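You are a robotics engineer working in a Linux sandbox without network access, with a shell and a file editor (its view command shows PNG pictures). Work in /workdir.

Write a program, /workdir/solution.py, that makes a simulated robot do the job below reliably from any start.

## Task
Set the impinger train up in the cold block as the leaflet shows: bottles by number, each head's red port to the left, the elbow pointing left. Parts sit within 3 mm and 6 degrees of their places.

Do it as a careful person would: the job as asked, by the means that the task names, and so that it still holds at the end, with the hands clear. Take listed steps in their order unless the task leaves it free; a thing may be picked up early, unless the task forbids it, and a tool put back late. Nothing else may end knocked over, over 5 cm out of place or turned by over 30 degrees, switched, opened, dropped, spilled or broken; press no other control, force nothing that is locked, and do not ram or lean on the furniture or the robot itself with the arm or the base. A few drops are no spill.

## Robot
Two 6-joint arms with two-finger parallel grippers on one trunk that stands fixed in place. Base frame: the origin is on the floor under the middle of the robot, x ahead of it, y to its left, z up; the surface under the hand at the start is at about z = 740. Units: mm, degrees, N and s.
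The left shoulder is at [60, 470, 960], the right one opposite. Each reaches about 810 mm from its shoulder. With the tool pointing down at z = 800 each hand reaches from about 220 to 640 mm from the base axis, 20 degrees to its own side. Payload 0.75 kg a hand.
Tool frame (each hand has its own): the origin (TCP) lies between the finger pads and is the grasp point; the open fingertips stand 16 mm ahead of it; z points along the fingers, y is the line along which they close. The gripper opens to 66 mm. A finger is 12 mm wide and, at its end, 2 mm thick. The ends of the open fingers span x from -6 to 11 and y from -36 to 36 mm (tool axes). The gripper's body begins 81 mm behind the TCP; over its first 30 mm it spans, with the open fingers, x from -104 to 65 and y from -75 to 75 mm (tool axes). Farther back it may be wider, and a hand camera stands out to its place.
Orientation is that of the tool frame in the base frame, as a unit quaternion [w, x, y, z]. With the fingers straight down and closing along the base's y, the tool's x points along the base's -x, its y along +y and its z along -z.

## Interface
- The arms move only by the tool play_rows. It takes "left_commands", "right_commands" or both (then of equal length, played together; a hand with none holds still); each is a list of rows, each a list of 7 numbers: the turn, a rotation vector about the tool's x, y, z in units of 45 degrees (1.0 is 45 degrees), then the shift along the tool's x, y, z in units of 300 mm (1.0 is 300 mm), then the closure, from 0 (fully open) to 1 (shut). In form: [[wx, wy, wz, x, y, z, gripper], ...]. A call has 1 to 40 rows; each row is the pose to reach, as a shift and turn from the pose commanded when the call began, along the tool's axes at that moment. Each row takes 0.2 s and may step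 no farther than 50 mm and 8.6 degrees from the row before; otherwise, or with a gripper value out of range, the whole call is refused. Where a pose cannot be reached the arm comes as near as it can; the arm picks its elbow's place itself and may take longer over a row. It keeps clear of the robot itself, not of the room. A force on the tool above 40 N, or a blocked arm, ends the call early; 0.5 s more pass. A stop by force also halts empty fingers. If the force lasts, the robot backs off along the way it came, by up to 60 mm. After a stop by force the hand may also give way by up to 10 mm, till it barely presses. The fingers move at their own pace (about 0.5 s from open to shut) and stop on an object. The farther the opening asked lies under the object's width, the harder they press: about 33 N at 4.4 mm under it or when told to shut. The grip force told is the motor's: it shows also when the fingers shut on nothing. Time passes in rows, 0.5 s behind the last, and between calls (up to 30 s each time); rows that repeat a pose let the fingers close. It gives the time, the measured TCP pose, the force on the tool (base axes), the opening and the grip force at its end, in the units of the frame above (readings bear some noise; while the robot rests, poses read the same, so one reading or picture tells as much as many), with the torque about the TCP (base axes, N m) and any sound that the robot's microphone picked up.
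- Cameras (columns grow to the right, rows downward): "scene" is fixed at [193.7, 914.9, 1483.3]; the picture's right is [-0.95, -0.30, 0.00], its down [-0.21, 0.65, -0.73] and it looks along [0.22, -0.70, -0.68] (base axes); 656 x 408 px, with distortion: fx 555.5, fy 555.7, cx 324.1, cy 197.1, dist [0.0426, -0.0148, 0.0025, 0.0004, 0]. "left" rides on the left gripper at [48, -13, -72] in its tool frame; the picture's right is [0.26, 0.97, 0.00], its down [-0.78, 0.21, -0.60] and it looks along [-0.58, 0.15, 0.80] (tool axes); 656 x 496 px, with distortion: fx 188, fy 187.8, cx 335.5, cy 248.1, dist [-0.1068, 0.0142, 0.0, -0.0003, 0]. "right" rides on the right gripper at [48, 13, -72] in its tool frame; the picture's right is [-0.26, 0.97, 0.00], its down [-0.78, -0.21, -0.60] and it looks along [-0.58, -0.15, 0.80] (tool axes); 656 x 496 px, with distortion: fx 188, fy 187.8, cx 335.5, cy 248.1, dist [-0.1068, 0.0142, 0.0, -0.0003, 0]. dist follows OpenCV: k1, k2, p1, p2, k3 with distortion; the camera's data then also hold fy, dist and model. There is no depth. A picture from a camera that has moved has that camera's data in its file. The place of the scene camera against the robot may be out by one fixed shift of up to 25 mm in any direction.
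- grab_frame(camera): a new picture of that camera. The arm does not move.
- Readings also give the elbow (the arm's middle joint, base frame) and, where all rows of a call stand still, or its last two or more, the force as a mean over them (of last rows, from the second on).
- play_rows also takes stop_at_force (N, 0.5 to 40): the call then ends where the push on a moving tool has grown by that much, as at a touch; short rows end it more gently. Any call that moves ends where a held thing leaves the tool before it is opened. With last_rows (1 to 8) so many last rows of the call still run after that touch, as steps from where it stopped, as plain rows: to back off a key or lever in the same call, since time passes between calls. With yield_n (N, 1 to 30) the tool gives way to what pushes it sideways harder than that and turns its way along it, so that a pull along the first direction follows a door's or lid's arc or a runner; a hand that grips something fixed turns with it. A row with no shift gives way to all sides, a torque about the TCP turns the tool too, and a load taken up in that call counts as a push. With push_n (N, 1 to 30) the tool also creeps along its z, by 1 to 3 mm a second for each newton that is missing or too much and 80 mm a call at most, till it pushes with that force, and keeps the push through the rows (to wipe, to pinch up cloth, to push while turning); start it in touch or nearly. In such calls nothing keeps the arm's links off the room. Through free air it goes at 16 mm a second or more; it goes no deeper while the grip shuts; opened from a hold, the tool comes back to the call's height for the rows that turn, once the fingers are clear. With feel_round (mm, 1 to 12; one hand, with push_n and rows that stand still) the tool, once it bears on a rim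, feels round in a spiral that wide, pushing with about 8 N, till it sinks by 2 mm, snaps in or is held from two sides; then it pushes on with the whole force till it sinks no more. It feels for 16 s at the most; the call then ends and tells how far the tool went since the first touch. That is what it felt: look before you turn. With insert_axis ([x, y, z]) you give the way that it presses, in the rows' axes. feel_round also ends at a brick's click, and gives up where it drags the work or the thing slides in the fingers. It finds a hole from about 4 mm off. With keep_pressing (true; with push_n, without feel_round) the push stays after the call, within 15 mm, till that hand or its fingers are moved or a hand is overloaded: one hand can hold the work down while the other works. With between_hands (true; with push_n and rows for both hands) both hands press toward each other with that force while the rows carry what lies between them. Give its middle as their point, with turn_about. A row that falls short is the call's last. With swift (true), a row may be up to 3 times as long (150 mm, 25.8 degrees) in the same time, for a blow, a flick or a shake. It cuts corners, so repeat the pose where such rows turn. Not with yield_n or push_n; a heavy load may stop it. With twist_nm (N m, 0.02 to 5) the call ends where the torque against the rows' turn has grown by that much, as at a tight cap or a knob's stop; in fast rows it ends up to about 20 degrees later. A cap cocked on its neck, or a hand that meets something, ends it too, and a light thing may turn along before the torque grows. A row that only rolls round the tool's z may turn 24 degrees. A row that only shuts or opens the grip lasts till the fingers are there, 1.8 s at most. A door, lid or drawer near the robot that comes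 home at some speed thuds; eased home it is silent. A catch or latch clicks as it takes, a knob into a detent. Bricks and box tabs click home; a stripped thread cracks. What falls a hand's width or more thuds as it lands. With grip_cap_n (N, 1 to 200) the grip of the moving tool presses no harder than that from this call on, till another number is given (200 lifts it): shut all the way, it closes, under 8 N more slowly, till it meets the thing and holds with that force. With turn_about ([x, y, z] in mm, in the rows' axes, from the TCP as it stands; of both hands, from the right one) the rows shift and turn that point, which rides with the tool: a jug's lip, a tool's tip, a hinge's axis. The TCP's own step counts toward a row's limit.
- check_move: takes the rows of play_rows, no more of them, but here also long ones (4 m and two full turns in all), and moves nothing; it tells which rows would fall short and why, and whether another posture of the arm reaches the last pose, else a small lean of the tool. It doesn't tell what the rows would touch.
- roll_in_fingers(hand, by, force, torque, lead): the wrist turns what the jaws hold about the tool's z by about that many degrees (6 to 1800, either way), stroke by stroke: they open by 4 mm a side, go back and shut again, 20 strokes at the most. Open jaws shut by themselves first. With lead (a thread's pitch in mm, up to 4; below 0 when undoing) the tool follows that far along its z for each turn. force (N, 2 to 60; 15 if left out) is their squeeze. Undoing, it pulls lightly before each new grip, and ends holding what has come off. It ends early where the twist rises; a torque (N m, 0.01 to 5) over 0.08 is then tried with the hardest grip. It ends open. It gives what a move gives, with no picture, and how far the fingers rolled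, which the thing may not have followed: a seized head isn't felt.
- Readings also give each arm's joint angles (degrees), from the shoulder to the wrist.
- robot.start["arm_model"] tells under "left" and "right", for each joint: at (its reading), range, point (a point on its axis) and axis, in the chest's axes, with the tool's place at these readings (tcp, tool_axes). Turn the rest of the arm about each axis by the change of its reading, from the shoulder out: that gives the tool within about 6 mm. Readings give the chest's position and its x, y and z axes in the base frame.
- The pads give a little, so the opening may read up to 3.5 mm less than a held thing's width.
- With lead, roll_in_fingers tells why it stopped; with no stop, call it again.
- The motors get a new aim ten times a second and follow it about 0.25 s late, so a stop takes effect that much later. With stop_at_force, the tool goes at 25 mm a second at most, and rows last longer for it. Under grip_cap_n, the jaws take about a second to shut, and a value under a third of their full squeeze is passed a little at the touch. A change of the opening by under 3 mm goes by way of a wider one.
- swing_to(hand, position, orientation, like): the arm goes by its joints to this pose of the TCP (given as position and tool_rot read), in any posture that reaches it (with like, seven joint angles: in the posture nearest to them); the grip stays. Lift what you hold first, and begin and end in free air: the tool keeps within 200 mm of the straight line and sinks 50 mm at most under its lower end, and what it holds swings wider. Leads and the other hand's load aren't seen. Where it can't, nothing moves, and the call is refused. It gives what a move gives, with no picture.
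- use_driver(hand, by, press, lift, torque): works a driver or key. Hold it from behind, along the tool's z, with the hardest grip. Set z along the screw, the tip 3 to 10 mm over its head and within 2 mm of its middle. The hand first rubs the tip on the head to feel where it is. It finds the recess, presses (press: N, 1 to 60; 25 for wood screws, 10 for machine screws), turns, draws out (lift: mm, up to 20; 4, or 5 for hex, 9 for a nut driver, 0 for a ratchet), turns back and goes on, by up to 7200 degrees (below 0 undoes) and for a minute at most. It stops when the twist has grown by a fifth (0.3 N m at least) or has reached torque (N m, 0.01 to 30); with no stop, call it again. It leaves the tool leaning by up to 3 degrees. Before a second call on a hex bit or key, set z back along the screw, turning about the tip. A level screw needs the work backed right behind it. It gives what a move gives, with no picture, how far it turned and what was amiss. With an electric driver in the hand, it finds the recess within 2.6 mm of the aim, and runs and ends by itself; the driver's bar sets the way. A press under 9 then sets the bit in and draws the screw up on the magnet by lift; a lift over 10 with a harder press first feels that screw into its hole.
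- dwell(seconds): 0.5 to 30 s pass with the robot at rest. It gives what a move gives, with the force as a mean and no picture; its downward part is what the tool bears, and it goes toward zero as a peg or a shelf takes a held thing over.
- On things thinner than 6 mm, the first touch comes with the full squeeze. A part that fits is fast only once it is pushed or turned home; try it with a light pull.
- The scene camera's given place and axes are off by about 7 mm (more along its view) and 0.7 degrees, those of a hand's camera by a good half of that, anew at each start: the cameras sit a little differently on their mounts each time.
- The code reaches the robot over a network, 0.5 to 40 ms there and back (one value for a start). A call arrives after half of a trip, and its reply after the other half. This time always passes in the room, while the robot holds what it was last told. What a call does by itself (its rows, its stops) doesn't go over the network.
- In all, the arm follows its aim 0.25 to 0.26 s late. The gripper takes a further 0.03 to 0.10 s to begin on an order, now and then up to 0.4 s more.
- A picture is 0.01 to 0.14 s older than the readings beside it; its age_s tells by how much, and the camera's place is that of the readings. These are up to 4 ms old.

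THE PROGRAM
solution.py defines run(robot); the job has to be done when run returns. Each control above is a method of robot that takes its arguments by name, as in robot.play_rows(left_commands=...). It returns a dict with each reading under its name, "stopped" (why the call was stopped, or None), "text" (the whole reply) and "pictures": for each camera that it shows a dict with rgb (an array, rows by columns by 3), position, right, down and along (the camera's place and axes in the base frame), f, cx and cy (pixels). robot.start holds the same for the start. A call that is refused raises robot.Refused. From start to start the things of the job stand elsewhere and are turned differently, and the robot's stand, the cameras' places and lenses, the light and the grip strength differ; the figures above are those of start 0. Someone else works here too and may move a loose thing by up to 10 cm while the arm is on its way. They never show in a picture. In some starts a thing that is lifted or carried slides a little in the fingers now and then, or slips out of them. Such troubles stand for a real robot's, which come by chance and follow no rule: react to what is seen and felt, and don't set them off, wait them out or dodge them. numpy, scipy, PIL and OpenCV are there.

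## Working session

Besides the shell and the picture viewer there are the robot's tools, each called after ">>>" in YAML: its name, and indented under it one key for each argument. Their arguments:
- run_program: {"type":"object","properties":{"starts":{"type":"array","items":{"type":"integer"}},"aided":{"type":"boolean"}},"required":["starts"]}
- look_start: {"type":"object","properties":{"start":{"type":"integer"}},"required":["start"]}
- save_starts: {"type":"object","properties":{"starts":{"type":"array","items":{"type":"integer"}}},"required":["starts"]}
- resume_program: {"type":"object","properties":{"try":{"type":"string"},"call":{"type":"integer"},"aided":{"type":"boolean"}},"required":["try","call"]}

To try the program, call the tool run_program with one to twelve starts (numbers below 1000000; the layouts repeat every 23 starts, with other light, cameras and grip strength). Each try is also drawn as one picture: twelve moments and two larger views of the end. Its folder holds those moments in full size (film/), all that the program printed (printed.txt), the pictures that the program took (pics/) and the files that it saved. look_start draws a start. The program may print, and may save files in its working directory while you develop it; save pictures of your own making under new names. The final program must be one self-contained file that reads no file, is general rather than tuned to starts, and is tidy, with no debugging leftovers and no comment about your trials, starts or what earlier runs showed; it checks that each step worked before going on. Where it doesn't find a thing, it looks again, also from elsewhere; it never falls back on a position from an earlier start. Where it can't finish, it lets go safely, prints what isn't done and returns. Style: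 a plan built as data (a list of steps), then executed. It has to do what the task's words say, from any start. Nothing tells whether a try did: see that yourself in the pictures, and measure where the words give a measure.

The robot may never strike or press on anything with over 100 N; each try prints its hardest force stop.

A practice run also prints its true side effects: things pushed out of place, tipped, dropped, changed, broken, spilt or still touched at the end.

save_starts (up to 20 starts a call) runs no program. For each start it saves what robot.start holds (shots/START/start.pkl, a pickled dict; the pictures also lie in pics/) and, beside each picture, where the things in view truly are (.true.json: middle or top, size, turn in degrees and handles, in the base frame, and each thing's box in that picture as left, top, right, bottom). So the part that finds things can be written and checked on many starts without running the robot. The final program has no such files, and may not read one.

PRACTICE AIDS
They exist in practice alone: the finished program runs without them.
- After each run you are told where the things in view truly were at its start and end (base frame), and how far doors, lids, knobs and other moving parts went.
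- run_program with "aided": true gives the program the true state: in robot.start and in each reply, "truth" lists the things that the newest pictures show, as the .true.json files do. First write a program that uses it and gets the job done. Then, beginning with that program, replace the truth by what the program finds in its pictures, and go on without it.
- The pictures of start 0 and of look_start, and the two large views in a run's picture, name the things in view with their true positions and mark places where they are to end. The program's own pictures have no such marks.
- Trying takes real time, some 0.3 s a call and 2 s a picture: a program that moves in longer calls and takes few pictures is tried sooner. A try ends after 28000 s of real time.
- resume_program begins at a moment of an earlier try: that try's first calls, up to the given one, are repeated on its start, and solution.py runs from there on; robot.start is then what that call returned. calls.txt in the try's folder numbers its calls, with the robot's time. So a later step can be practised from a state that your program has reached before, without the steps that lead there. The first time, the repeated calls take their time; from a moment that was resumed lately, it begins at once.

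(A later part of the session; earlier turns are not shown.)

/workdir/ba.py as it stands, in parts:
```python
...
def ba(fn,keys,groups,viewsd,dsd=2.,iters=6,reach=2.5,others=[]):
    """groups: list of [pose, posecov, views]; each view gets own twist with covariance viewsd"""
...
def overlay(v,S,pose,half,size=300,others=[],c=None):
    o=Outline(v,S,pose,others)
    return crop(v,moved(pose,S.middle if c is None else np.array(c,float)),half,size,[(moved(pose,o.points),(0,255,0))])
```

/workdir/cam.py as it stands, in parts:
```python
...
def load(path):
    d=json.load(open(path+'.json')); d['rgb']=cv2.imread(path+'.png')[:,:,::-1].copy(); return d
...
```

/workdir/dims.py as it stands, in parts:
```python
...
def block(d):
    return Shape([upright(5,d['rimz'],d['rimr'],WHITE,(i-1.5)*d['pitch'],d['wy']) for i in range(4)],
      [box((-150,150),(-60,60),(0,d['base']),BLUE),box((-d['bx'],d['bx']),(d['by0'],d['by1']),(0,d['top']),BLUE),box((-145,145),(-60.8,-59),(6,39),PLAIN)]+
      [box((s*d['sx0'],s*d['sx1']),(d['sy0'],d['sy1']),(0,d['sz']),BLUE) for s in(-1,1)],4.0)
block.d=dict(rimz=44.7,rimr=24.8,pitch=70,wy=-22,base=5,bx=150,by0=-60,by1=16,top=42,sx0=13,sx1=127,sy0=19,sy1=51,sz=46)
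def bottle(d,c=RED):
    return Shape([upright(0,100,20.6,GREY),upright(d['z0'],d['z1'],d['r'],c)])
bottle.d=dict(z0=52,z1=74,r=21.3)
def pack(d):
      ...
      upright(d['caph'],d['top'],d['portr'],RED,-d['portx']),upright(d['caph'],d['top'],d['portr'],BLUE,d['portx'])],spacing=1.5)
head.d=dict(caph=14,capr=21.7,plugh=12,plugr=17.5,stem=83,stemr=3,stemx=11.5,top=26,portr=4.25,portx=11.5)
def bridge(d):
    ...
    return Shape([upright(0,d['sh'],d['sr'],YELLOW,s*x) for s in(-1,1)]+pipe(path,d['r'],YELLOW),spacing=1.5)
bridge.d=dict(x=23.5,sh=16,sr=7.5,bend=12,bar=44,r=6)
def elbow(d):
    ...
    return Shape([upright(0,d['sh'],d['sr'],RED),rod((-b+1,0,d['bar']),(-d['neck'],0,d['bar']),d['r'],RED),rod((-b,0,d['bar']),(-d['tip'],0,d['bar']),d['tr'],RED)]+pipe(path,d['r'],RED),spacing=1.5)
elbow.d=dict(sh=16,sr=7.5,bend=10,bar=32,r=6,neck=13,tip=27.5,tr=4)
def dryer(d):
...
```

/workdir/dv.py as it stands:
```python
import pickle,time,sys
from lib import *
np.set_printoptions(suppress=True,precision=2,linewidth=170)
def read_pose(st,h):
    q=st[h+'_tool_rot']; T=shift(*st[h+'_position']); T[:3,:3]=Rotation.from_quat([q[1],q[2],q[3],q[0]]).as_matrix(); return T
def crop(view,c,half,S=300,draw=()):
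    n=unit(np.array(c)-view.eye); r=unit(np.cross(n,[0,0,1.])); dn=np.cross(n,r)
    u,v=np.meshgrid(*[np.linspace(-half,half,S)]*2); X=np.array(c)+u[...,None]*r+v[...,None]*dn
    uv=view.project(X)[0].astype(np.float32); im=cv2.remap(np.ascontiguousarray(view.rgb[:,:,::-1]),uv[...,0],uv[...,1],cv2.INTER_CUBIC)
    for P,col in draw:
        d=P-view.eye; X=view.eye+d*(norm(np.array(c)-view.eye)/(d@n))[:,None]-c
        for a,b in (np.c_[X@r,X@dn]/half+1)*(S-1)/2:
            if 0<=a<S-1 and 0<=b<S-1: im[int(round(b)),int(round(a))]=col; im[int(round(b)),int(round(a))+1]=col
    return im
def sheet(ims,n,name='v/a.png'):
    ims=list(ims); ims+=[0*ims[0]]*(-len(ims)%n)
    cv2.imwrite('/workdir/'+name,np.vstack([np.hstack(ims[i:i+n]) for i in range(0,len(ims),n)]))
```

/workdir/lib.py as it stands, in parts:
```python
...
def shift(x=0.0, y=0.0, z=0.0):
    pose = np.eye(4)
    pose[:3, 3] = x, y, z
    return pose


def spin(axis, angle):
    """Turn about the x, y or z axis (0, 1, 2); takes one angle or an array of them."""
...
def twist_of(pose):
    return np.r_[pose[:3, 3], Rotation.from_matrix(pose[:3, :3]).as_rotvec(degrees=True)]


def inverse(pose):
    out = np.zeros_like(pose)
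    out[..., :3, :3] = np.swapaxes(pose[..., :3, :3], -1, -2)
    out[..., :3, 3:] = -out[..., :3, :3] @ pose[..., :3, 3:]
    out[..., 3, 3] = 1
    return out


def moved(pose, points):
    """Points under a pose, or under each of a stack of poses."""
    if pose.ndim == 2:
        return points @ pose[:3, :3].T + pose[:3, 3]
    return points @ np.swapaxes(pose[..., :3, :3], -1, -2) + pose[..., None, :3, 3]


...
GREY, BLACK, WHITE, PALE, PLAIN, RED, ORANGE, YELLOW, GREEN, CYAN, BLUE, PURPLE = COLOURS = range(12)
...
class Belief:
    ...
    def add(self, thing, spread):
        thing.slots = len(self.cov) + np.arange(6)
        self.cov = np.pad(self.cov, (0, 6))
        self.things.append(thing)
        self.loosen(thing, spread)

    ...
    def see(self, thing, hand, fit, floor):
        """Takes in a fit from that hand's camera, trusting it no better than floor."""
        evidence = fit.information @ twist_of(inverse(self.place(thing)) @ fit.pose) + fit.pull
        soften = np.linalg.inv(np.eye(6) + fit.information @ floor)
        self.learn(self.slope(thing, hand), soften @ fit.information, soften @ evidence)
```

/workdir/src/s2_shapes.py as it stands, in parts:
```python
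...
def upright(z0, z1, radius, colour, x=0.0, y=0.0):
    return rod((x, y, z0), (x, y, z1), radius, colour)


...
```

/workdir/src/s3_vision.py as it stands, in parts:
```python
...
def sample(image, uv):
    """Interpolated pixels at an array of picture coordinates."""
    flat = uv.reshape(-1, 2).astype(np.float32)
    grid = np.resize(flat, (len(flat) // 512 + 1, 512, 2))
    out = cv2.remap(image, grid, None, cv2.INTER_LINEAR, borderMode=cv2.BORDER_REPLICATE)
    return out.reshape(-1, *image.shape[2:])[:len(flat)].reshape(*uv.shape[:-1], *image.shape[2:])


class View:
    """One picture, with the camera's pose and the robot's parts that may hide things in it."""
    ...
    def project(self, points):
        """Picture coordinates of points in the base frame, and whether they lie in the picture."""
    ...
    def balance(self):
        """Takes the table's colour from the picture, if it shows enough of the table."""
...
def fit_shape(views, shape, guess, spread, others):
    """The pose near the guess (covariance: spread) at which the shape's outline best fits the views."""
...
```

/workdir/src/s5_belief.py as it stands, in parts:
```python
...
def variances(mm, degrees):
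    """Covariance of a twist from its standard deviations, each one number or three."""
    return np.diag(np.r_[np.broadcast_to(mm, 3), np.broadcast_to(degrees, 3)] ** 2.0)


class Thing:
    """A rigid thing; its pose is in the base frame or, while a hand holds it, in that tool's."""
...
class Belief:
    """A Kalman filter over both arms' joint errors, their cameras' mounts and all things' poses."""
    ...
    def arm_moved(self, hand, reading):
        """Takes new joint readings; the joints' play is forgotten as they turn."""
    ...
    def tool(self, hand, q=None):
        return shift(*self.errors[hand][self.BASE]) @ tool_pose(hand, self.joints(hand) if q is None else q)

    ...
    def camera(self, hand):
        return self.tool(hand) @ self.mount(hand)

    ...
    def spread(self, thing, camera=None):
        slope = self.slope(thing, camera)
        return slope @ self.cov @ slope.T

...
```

View /workdir/v/a.png

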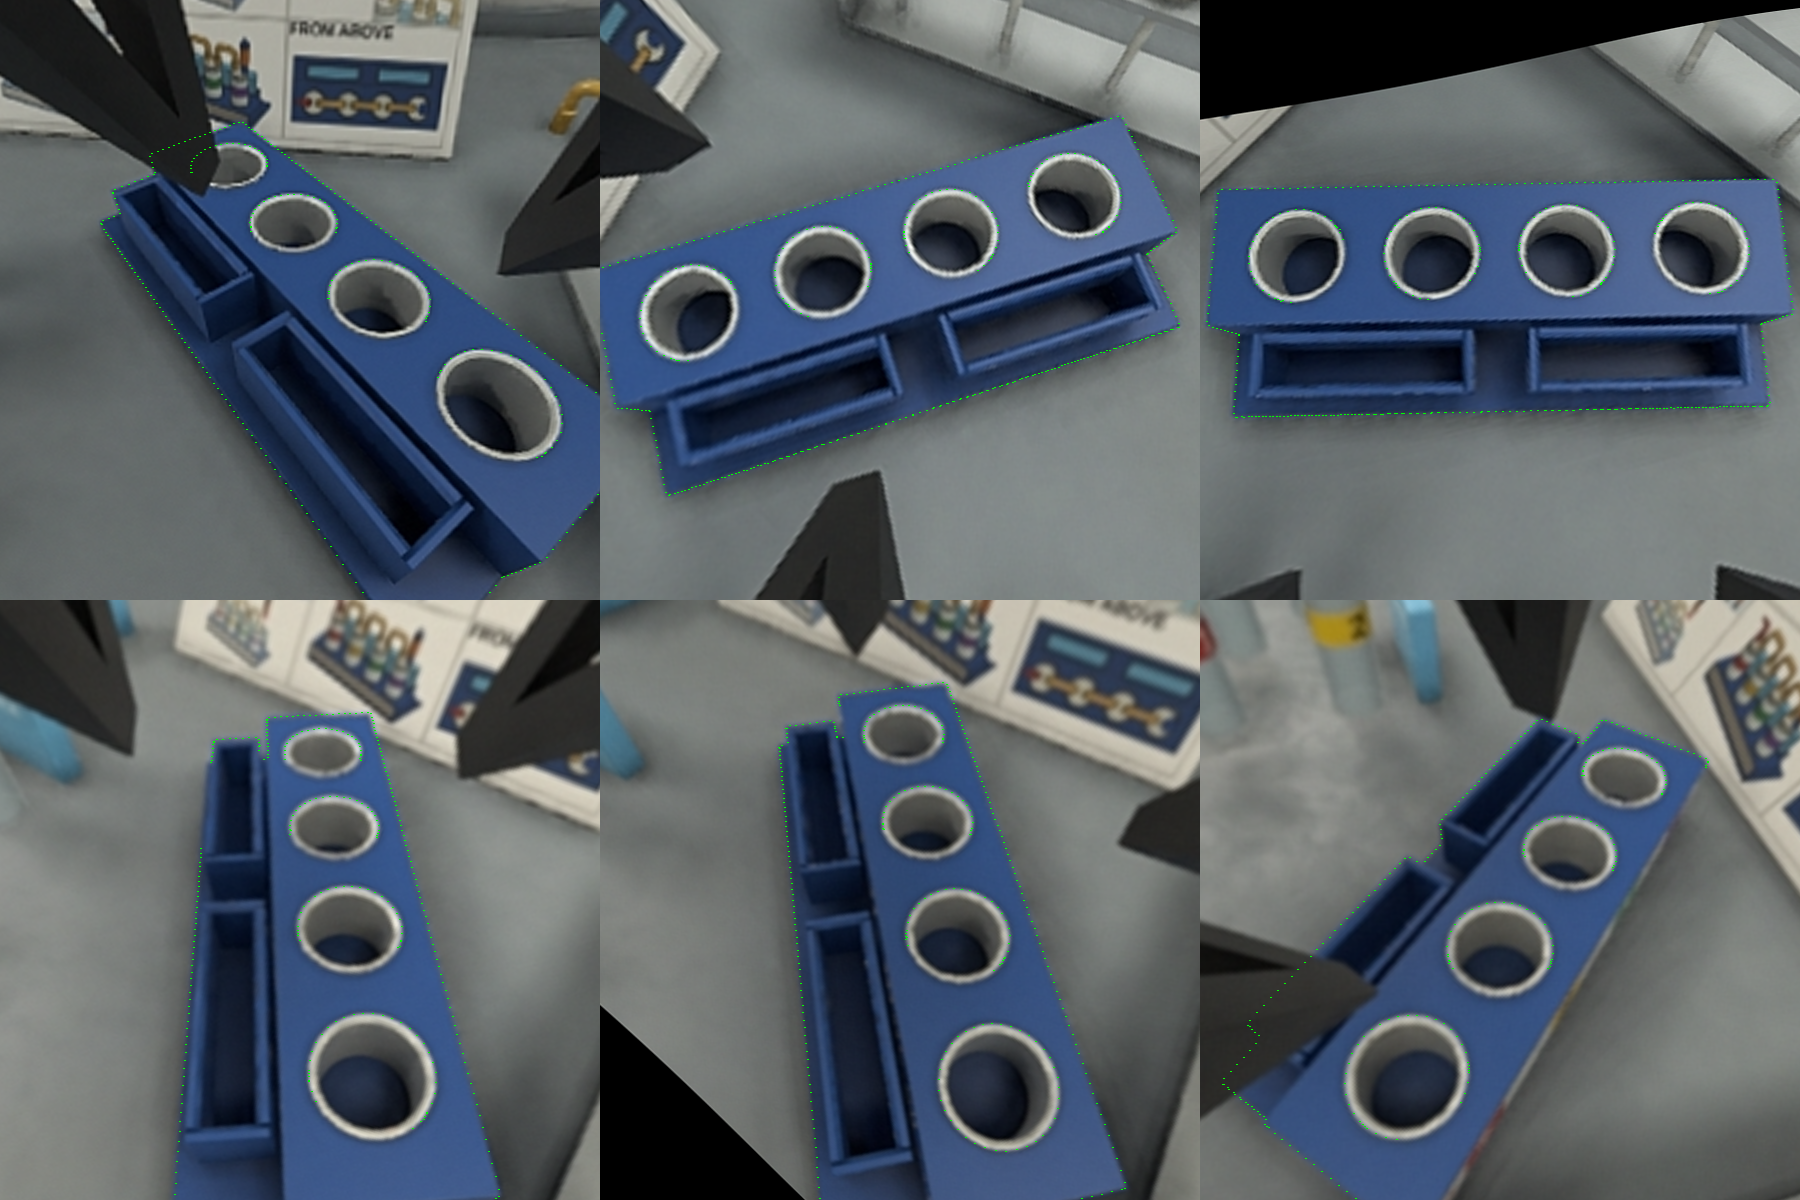

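```bash
cd /workdir; sed -i 's/^block.d=.*/block.d=dict(rimz=43.7,rimr=24.8,pitch=70,wy=-22,base=6,bx=150,by0=-60,by1=13.5,top=41.4,sx0=14.5,sx1=125.5,sy0=19.3,sy1=49.5,sz=42.1)/' dims.py; cat > b3.py <<'E'
from ba import *
import dims
shots=pickle.load(open('shots007.pkl','rb'))
B=Belief(); S=dims.block(dims.block.d); th=Thing(S,shift(514,92,740)@spin(2,37)); B.add(th,variances((.4,.4,.1),(.02,.02,.3)))
V={}; top=[]
for rep in range(2):
 B.cov[:42,:]=0;B.cov[:,:42]=0;B.cov[:42,:42]=np.diag(np.tile(B.ARM_PRIOR,2))
 for i,h,tag,p,q,w in shots:
    if tag.startswith(('hand','grip')): continue
    B.arm_moved(h,q); v=View(p,B.camera(h)); v.balance(); sp=B.spread(th,h)
    f=fit_shape([v],S,th.pose,sp+variances(.3,.1),[])
    if f and f.support>.55 and f.count>60:
        if rep and tag!='block': print(i,tag,'%.2f'%f.support,f.count,twist_of(inverse(th.pose)@f.pose),np.sqrt(np.diag(sp))) if i%3==0 else 0
        B.see(th,h,f,variances(.15,.1))
    v.pose=B.camera(h); v.h=h; v.w=w; v.tool=B.tool(h)
    if rep: V.setdefault(tag,[]).append(v)
    if rep and tag=='block' and i in (21,25,29,9,88,94):
        g=np.stack(np.meshgrid(np.arange(-150,150,.25),np.arange(65,5,-.25),[41.5]),-1)[:,:,0]
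        im=sample(v.rgb,v.project(moved(f.pose,g.reshape(-1,3)))[0].reshape(*g.shape[:2],2))[:,:,::-1]; im=np.clip(im*1.6,0,255).astype(np.uint8)
        for x in(-120,-20,20,120): im[::6,int((x+150)*4)]=(0,255,0)
        for y in(24,44): im[int((65-y)*4),::6]=(0,255,0)
        top.append(im)
 print(B.errors,np.sqrt(np.diag(B.cov))[:21])
for i,h,tag,p,q,w in shots:
    if tag.startswith(('hand','grip')):
        B.arm_moved(h,q); v=View(p,B.camera(h)); v.balance(); v.h=h; v.w=w; v.tool=B.tool(h); V.setdefault(tag,[]).append(v)
pickle.dump((V,B),open('views007.pkl','wb'))
sheet(top,2)
E
python b3.py
```

```text
{'left': array([-1.03, -0.13,  0.44,  3.35, -1.62, -0.12, -0.02,  0.  , -0.02, -0.  ,  0.01,  0.02,  1.13, -2.59,  1.08,  0.41,  0.22,  0.15, -2.37,  1.87, -0.95]), 'right': array([ 0.29,  0.25,  0.2 , -1.16, -0.89, -1.08, -0.  , -0.04, -0.02,  0.01, -0.  , -0.  ,  3.27, -1.41, -8.48,  0.24, -0.11, -0.21, -0.79, -0.62, -1.1 ])} [0.07 0.12 0.14 0.07 0.1  0.35 0.05 0.11 0.12 0.18 0.2  0.2  0.36 0.33 0.41 0.04 0.2  0.28 0.57 0.54 0.59]
39 red impinger bottle 1.00 185 [-0.48  0.22  0.19 -0.08 -0.01 -0.08] [1.36 1.06 1.28 0.17 0.17 0.23]
45 red impinger bottle 1.00 161 [-0.12  0.4  -0.3   0.05  0.03  0.02] [1.51 1.02 1.59 0.18 0.21 0.23]
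51 yellow impinger bottle 1.00 88 [-0.46  0.69 -0.53  0.07 -0.04 -0.08] [1.15 1.64 1.92 0.26 0.19 0.24]
57 yellow impinger bottle 0.89 229 [-0.62  0.47 -1.56  0.18  0.08  0.01] [1.6  1.28 1.45 0.16 0.22 0.24]
63 ice pack 0.98 270 [-0.05 -0.06  0.01 -0.04  0.03 -0.01] [1.   1.29 1.19 0.2  0.16 0.22]
108 head 0.84 81 [-0.    0.22  0.03  0.17  0.02 -0.16] [1.38 1.21 1.57 0.17 0.22 0.21]
114 head 0.59 99 [ 0.31 -0.06  0.37  0.03 -0.04  0.07] [0.76 0.85 0.86 0.13 0.13 0.18]
120 head 1.00 92 [ 0.52  0.26  0.64 -0.04 -0.07  0.14] [1.18 1.37 1.5  0.18 0.21 0.22]
123 rackhead 0.99 139 [-0.08  0.1  -0.1  -0.   -0.06  0.1 ] [0.99 1.16 1.05 0.17 0.16 0.22]
129 rackhead 0.86 187 [ 0.48  0.3   1.17  0.   -0.16  0.09] [1.24 1.25 1.47 0.19 0.2  0.22]
135 rackhead 1.00 199 [ 0.11  0.83 -0.27  0.2   0.02 -0.05] [1.17 1.06 1.55 0.18 0.2  0.15]
144 rackhead 0.87 175 [-0.38  0.16  0.01  0.03 -0.01 -0.01] [0.88 0.75 0.97 0.13 0.13 0.21]
150 rackhead 0.92 162 [ 0.62  0.72  0.49  0.05  0.01 -0.02] [0.83 1.12 0.95 0.22 0.13 0.22]
165 rackhead 0.67 124 [-0.65 -0.9  -0.35 -0.1   0.12 -0.01] [1.59 1.19 1.74 0.21 0.25 0.2 ]
171 rackhead 0.89 248 [ 0.13 -0.08  0.7   0.   -0.11 -0.03] [0.89 0.72 1.19 0.16 0.16 0.14]
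201 inlet elbow 0.61 118 [-0.03 -0.48 -0.62  0.01  0.06 -0.08] [1.24 1.67 1.08 0.16 0.1  0.25]
{'left': array([-1.01,  0.07,  0.12,  3.38, -1.53, -0.15, -0.01, -0.  , -0.02,  0.01,  0.01,  0.02,  1.04, -2.67,  1.02,  0.41,  0.23,  0.14, -3.15,  2.51, -1.15]), 'right': array([ 0.26,  0.27,  0.15, -1.14, -0.86, -1.08, -0.  , -0.04, -0.02,  0.01, -0.  , -0.  ,  3.3 , -1.14, -8.77,  0.26, -0.1 , -0.23, -0.82, -0.63, -1.59])} [0.07 0.12 0.13 0.07 0.1  0.35 0.05 0.11 0.12 0.18 0.2  0.2  0.36 0.33 0.41 0.04 0.2  0.28 0.55 0.51 0.59]
```

View /workdir/v/a.png

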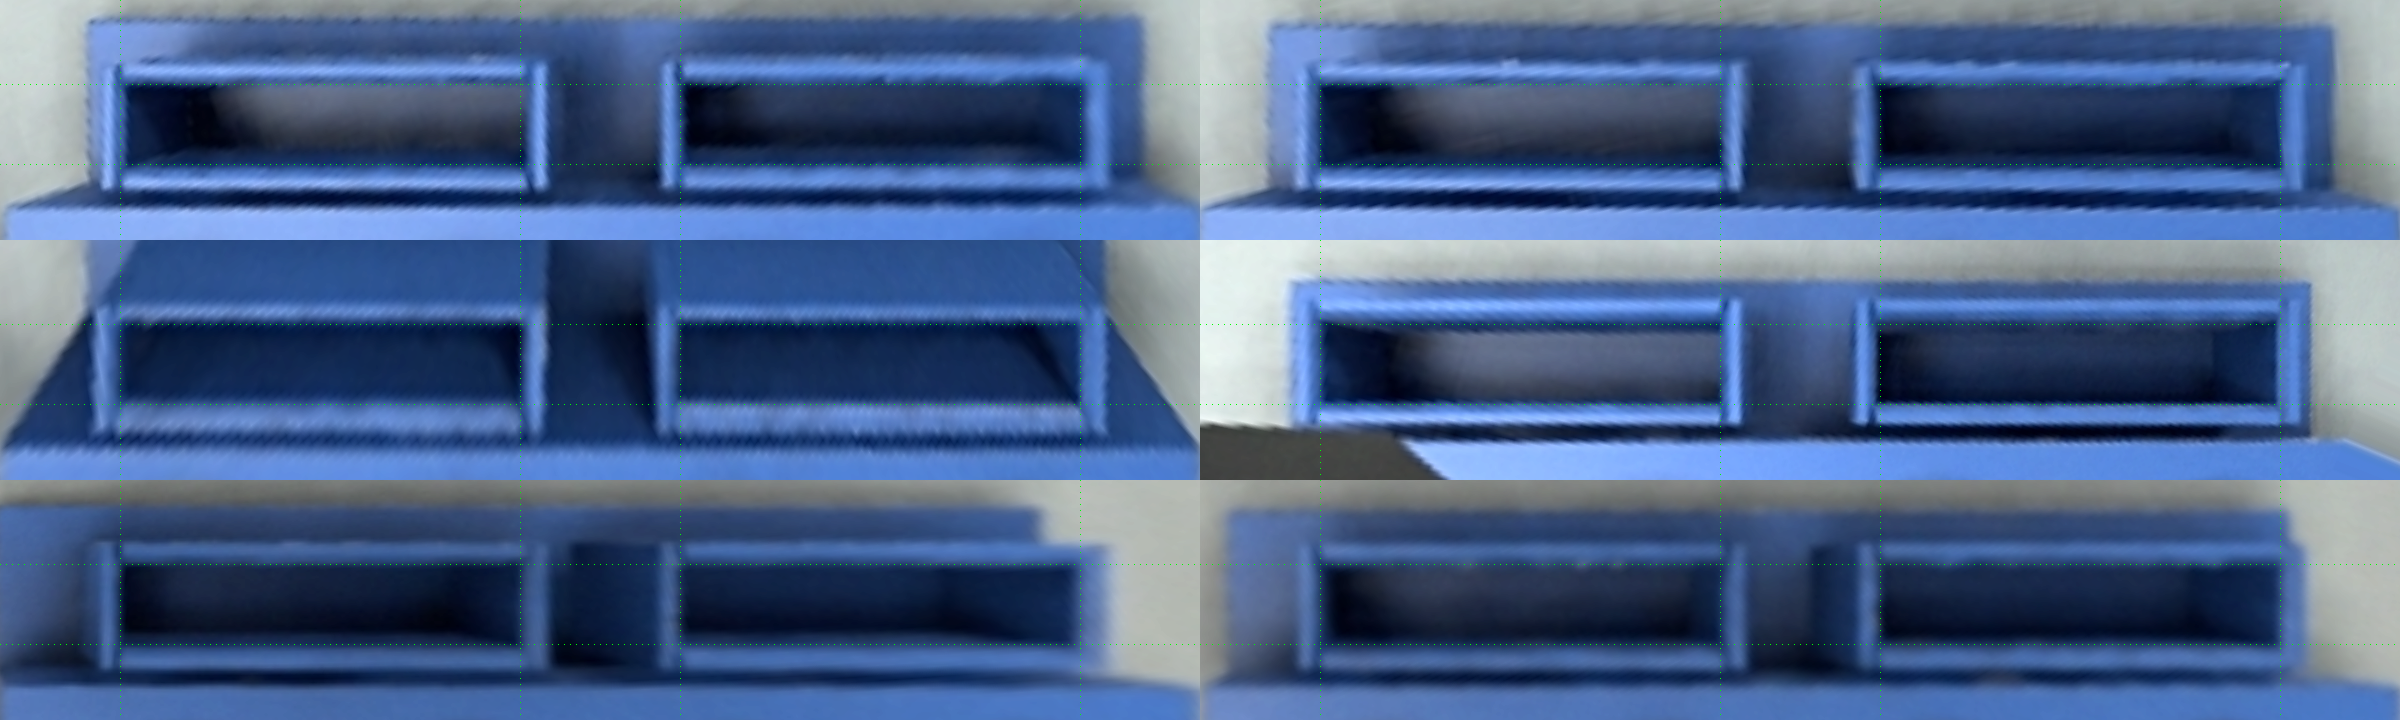

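```bash
cd /workdir; cat > b4.py <<'E'
from ba import *
import dims
V,B=pickle.load(open('views007.pkl','rb'))
ims=[]
vs=variances(.7,.15)
def do(fn,groups,half,keys=None,pick=(0,2,3,4),c=None,**k):
    S=fn(fn.d)
    for g in groups:
        f=fit_shape(g[2],S,g[0],g[1]+variances(1,.5),[]); print(fn.__name__,'%.2f'%f.support,f.count,twist_of(inverse(g[0])@f.pose))
    d,P=ba(fn,keys or list(fn.d),groups,vs,iters=8,**k); S=fn(d)
    for i in pick: ims.append(overlay(groups[0][2][i],S,P[0][i],half,300,c=c))
    return d
def at(x,y,z,yaw): return shift(x,y,z)@spin(2,yaw)
st=variances((1,1,.3),(.05,.05,1))
do(dims.bottle,[[at(373,337,740,0),st,V['red impinger bottle']]],60,pick=(2,3))
do(lambda d:dims.bottle(d,YELLOW),[[at(479,328,740,0),st,V['yellow impinger bottle']]],60,pick=()) if 0 else 0
do(dims.pack,[[at(537,360,740,-92),st,V['ice pack']]],70,pick=(0,2,3,4))
do(dims.bridge,[[at(577,-327,740,25),st,V['bridge tube']]],42,pick=(0,1,2,3,5,6))
do(dims.elbow,[[at(342,-309,740,-14)@shift(10),variances((2,2,.3),(.05,.05,1)),V['inlet elbow']]],30,pick=(0,2,3,4,5,6))
do(dims.dryer,[[at(486,-341,740,0),st,V['drying tube']]],45,pick=(0,1,2,3,5,6))
R=V['rackhead']
lie=shift(307,-69,756)@spin(2,164)
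do(dims.head,[[at(434,-102,833,-95),st,R[:8]],[at(508,-108,833,-95),st,R[8:16]],[at(581,-115,833,-95),st,R[16:]]],35,pick=(0,1,3,4,5,6),c=(0,0,14))
sheet(ims,6)
E
python b4.py
```

```text
bottle 0.92 119 [ 0.78 -0.57  4.91  0.17  0.08 -0.  ]
z0=56.16(1.08) z1=74.00(2.00) r=21.32(0.17) med res 0.11
pack 0.91 585 [ 0.47  1.61 -2.85  0.49  0.21 -0.26]
x=49.32(0.14) y=9.67(0.05) z=36.74(0.16) c=1.69(0.12) med res 0.07
bridge 0.74 567 [-0.04 -1.65 -5.91  0.47  0.22 -0.49]
x=22.48(0.07) sh=18.13(0.27) sr=7.60(0.04) bend=10.66(0.26) bar=40.55(0.21) r=5.64(0.03) med res 0.08
elbow 0.66 356 [ 0.65 -0.78 -2.93  0.24  1.82 -0.52]
sh=18.11(0.37) sr=7.54(0.04) bend=6.41(0.28) bar=31.15(0.20) r=5.17(0.05) neck=11.50(0.11) tip=26.03(0.11) tr=3.31(0.03) med res 0.14
dryer 0.62 631 [ 2.14 -1.34 -4.31  0.11 -0.17 -0.11]
z1=15.54(0.26) z2=21.62(0.26) z3=60.64(0.25) z4=65.23(0.24) z5=77.65(0.28) sr=7.91(0.08) br=8.14(0.16) r=10.73(0.04) cr=11.11(0.04) nr=3.39(0.08) med res 0.08
head 0.57 879 [ 0.59  0.83 -4.8  -0.42 -0.05 -0.65]
head 0.49 767 [ 0.89  0.96 -4.95  0.91  0.67  0.86]
head 0.46 765 [ 0.85  0.94 -4.31 -0.21  0.38 -0.41]
caph=10.27(0.11) capr=21.12(0.04) plugh=2.09(0.56) plugr=19.82(0.36) stem=82.18(0.71) stemr=2.34(0.09) stemx=12.86(0.12) top=22.30(0.11) portr=4.07(0.01) portx=12.00(0.02) med res 0.32
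```

View /workdir/v/a.png

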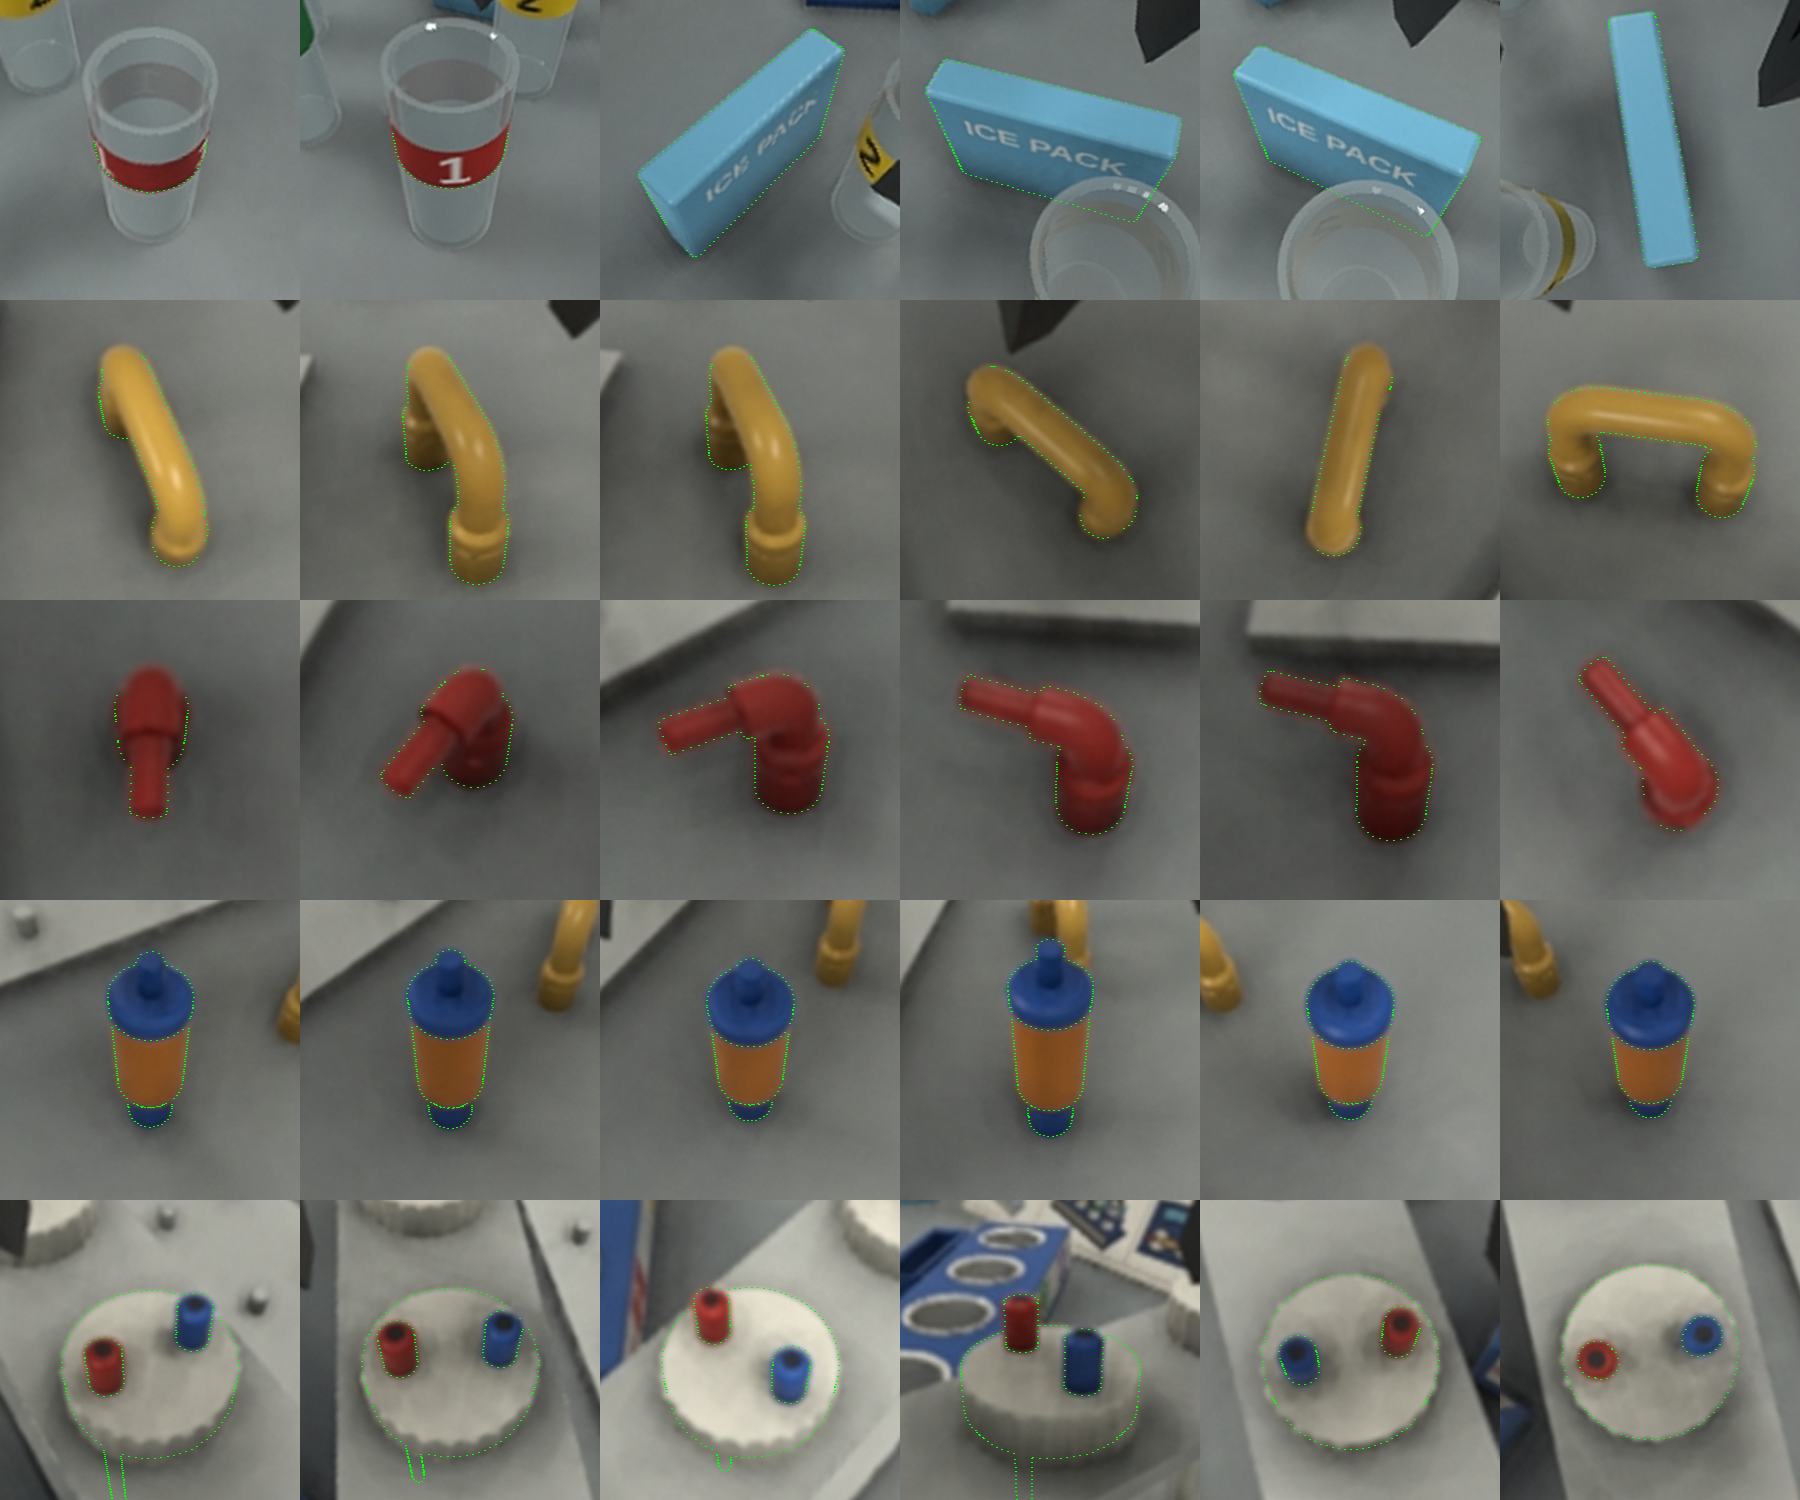

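```bash
cd /workdir; python - <<'E'
s=open('dims.py').read()
import re
s=re.sub(r"block.d=.*","block.d=dict(rimz=47,rimr=24.8,pitch=70,wy=-22,base=9.3,bx=150,by0=-60,by1=13.5,top=44.7,sx0=14.5,sx1=125.5,sy0=18.7,sy1=49.4,sz=45.4)",s)
s=s.replace("(-60,60),(0,d['base'])","(-60,60),(3.8,d['base'])").replace("(0,d['top']),BLUE)","(3.8,d['top']),BLUE)").replace("(0,d['sz'])","(5,d['sz'])").replace("(6,39),PLAIN","(9,42),PLAIN")
s=s.replace("upright(0,100,20.6,GREY)","upright(0,100,d['r']-.03,GREY)").replace("z0=52,z1=74","z0=58,z1=80")
s=s.replace("x=23.5,sh=16,sr=7.5,bend=12,bar=44,r=6","x=23,sh=19,sr=7.6,bend=11,bar=44,r=5.6").replace("sh=16,sr=7.5,bend=10,bar=32,r=6,neck=13,tip=27.5,tr=4","sh=19,sr=7.6,bend=7,bar=33,r=5.3,neck=12,tip=27,tr=3.4").replace("portx=11.5","portx=12").replace("stemx=11.5","stemx=12").replace("portr=4.25","portr=4.07")
open('dims.py','w').write(s)
E
sed -i 's/if rep and tag!=.block.: print.*/pass/' b3.py; python b3.py; python b4.py; python - <<'E'
from dv import *
V,B=pickle.load(open('views007.pkl','rb'))
R=V['rackhead']+V['head']+V['bridge tube']+V['inlet elbow']
T=shift(471,-105,740)@spin(2,-5)
ims=[]
for v,z in((R[9],93),(R[14],93),(R[1],8),(R[9],8),(V['inlet elbow'][3],8),(V['block'][5],8)):
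    g=np.stack(np.meshgrid(np.arange(-190,190,.5),np.arange(60,-140,-.5),[z]),-1)[:,:,0]
    im=sample(v.rgb,v.project(moved(T,g.reshape(-1,3)))[0].reshape(*g.shape[:2],2))[:,:,::-1].copy()
    for x in range(-150,151,50): im[::6,int((x+190)*2)]=(0,255,0)
    for y in(-100,-50,0,50): im[int((60-y)*2),::6]=(0,255,0)
    ims.append(im)
sheet(ims,2,'v/b.png')
sheet([crop(v,(471,-105,785),190,500) for v in (V['block'][1],V['block'][3],V['block'][12],V['head'][5],V['head'][3],V['drying tube'][3])],3,'v/c.png')
E
```

```text
{'left': array([-1.01, -0.18,  0.33,  3.34, -1.46, -0.08, -0.02, -0.  , -0.03, -0.  ,  0.02,  0.03,  1.11, -1.96,  0.17,  0.39,  0.22,  0.14, -2.12,  1.51,  0.24]), 'right': array([ 0.29,  0.02,  0.3 , -1.15, -0.8 , -1.09,  0.  , -0.05, -0.02,  0.02, -0.  , -0.  ,  3.3 , -0.92, -8.99,  0.27, -0.12, -0.22, -0.49, -0.1 , -0.19])} [0.07 0.12 0.14 0.07 0.1  0.35 0.05 0.11 0.12 0.18 0.2  0.2  0.36 0.33 0.41 0.04 0.21 0.28 0.57 0.54 0.59]
{'left': array([-1.  ,  0.05,  0.05,  3.35, -1.41, -0.12, -0.01, -0.  , -0.03,  0.  ,  0.02,  0.02,  1.04, -2.24,  0.42,  0.39,  0.23,  0.14, -2.91,  2.07,  0.83]), 'right': array([ 0.25,  0.06,  0.27, -1.14, -0.8 , -1.1 ,  0.  , -0.05, -0.02,  0.02, -0.  , -0.  ,  3.32, -0.81, -9.14,  0.27, -0.11, -0.23, -0.59, -0.06, -0.25])} [0.07 0.12 0.13 0.07 0.1  0.35 0.05 0.11 0.12 0.18 0.2  0.2  0.36 0.33 0.41 0.04 0.2  0.28 0.55 0.51 0.59]
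bottle 0.93 223 [ 0.88 -1.27  2.05  0.07  0.2  -0.  ]
z0=59.83(0.91) z1=81.93(0.81) r=21.22(0.14) med res 0.11
pack 0.91 586 [ 0.87  1.71  0.34  0.45  0.2  -0.24]
x=50.12(0.14) y=9.83(0.05) z=37.37(0.16) c=1.68(0.12) med res 0.07
bridge 0.86 679 [-0.09 -1.47 -2.62  0.27 -0.42 -0.34]
x=22.85(0.07) sh=18.65(0.27) sr=7.71(0.04) bend=10.83(0.26) bar=41.30(0.21) r=5.73(0.03) med res 0.08
elbow 0.85 449 [-0.34 -0.54 -0.86  0.89  0.77  0.36]
sh=18.78(0.37) sr=7.60(0.04) bend=6.37(0.29) bar=31.69(0.21) r=5.22(0.05) neck=11.62(0.12) tip=26.30(0.11) tr=3.35(0.03) med res 0.15
dryer 0.66 677 [ 1.95 -0.96 -2.55  0.21 -0.09 -0.04]
z1=15.77(0.27) z2=22.04(0.26) z3=61.57(0.25) z4=66.22(0.24) z5=78.82(0.28) sr=7.99(0.08) br=8.05(0.16) r=10.88(0.04) cr=11.26(0.04) nr=3.43(0.08) med res 0.08
head 0.63 982 [ 0.61  0.57 -1.39 -0.58 -0.28 -0.16]
head 0.55 863 [ 1.03  0.63 -1.49  0.21 -0.06  0.31]
head 0.52 868 [ 0.78  0.66 -0.93 -0.52  0.25  0.  ]
caph=11.11(0.11) capr=21.40(0.04) plugh=9.51(1.59) plugr=14.35(1.27) stem=82.41(0.70) stemr=2.39(0.10) stemx=13.02(0.12) top=23.27(0.11) portr=4.12(0.01) portx=12.15(0.02) med res 0.31
```

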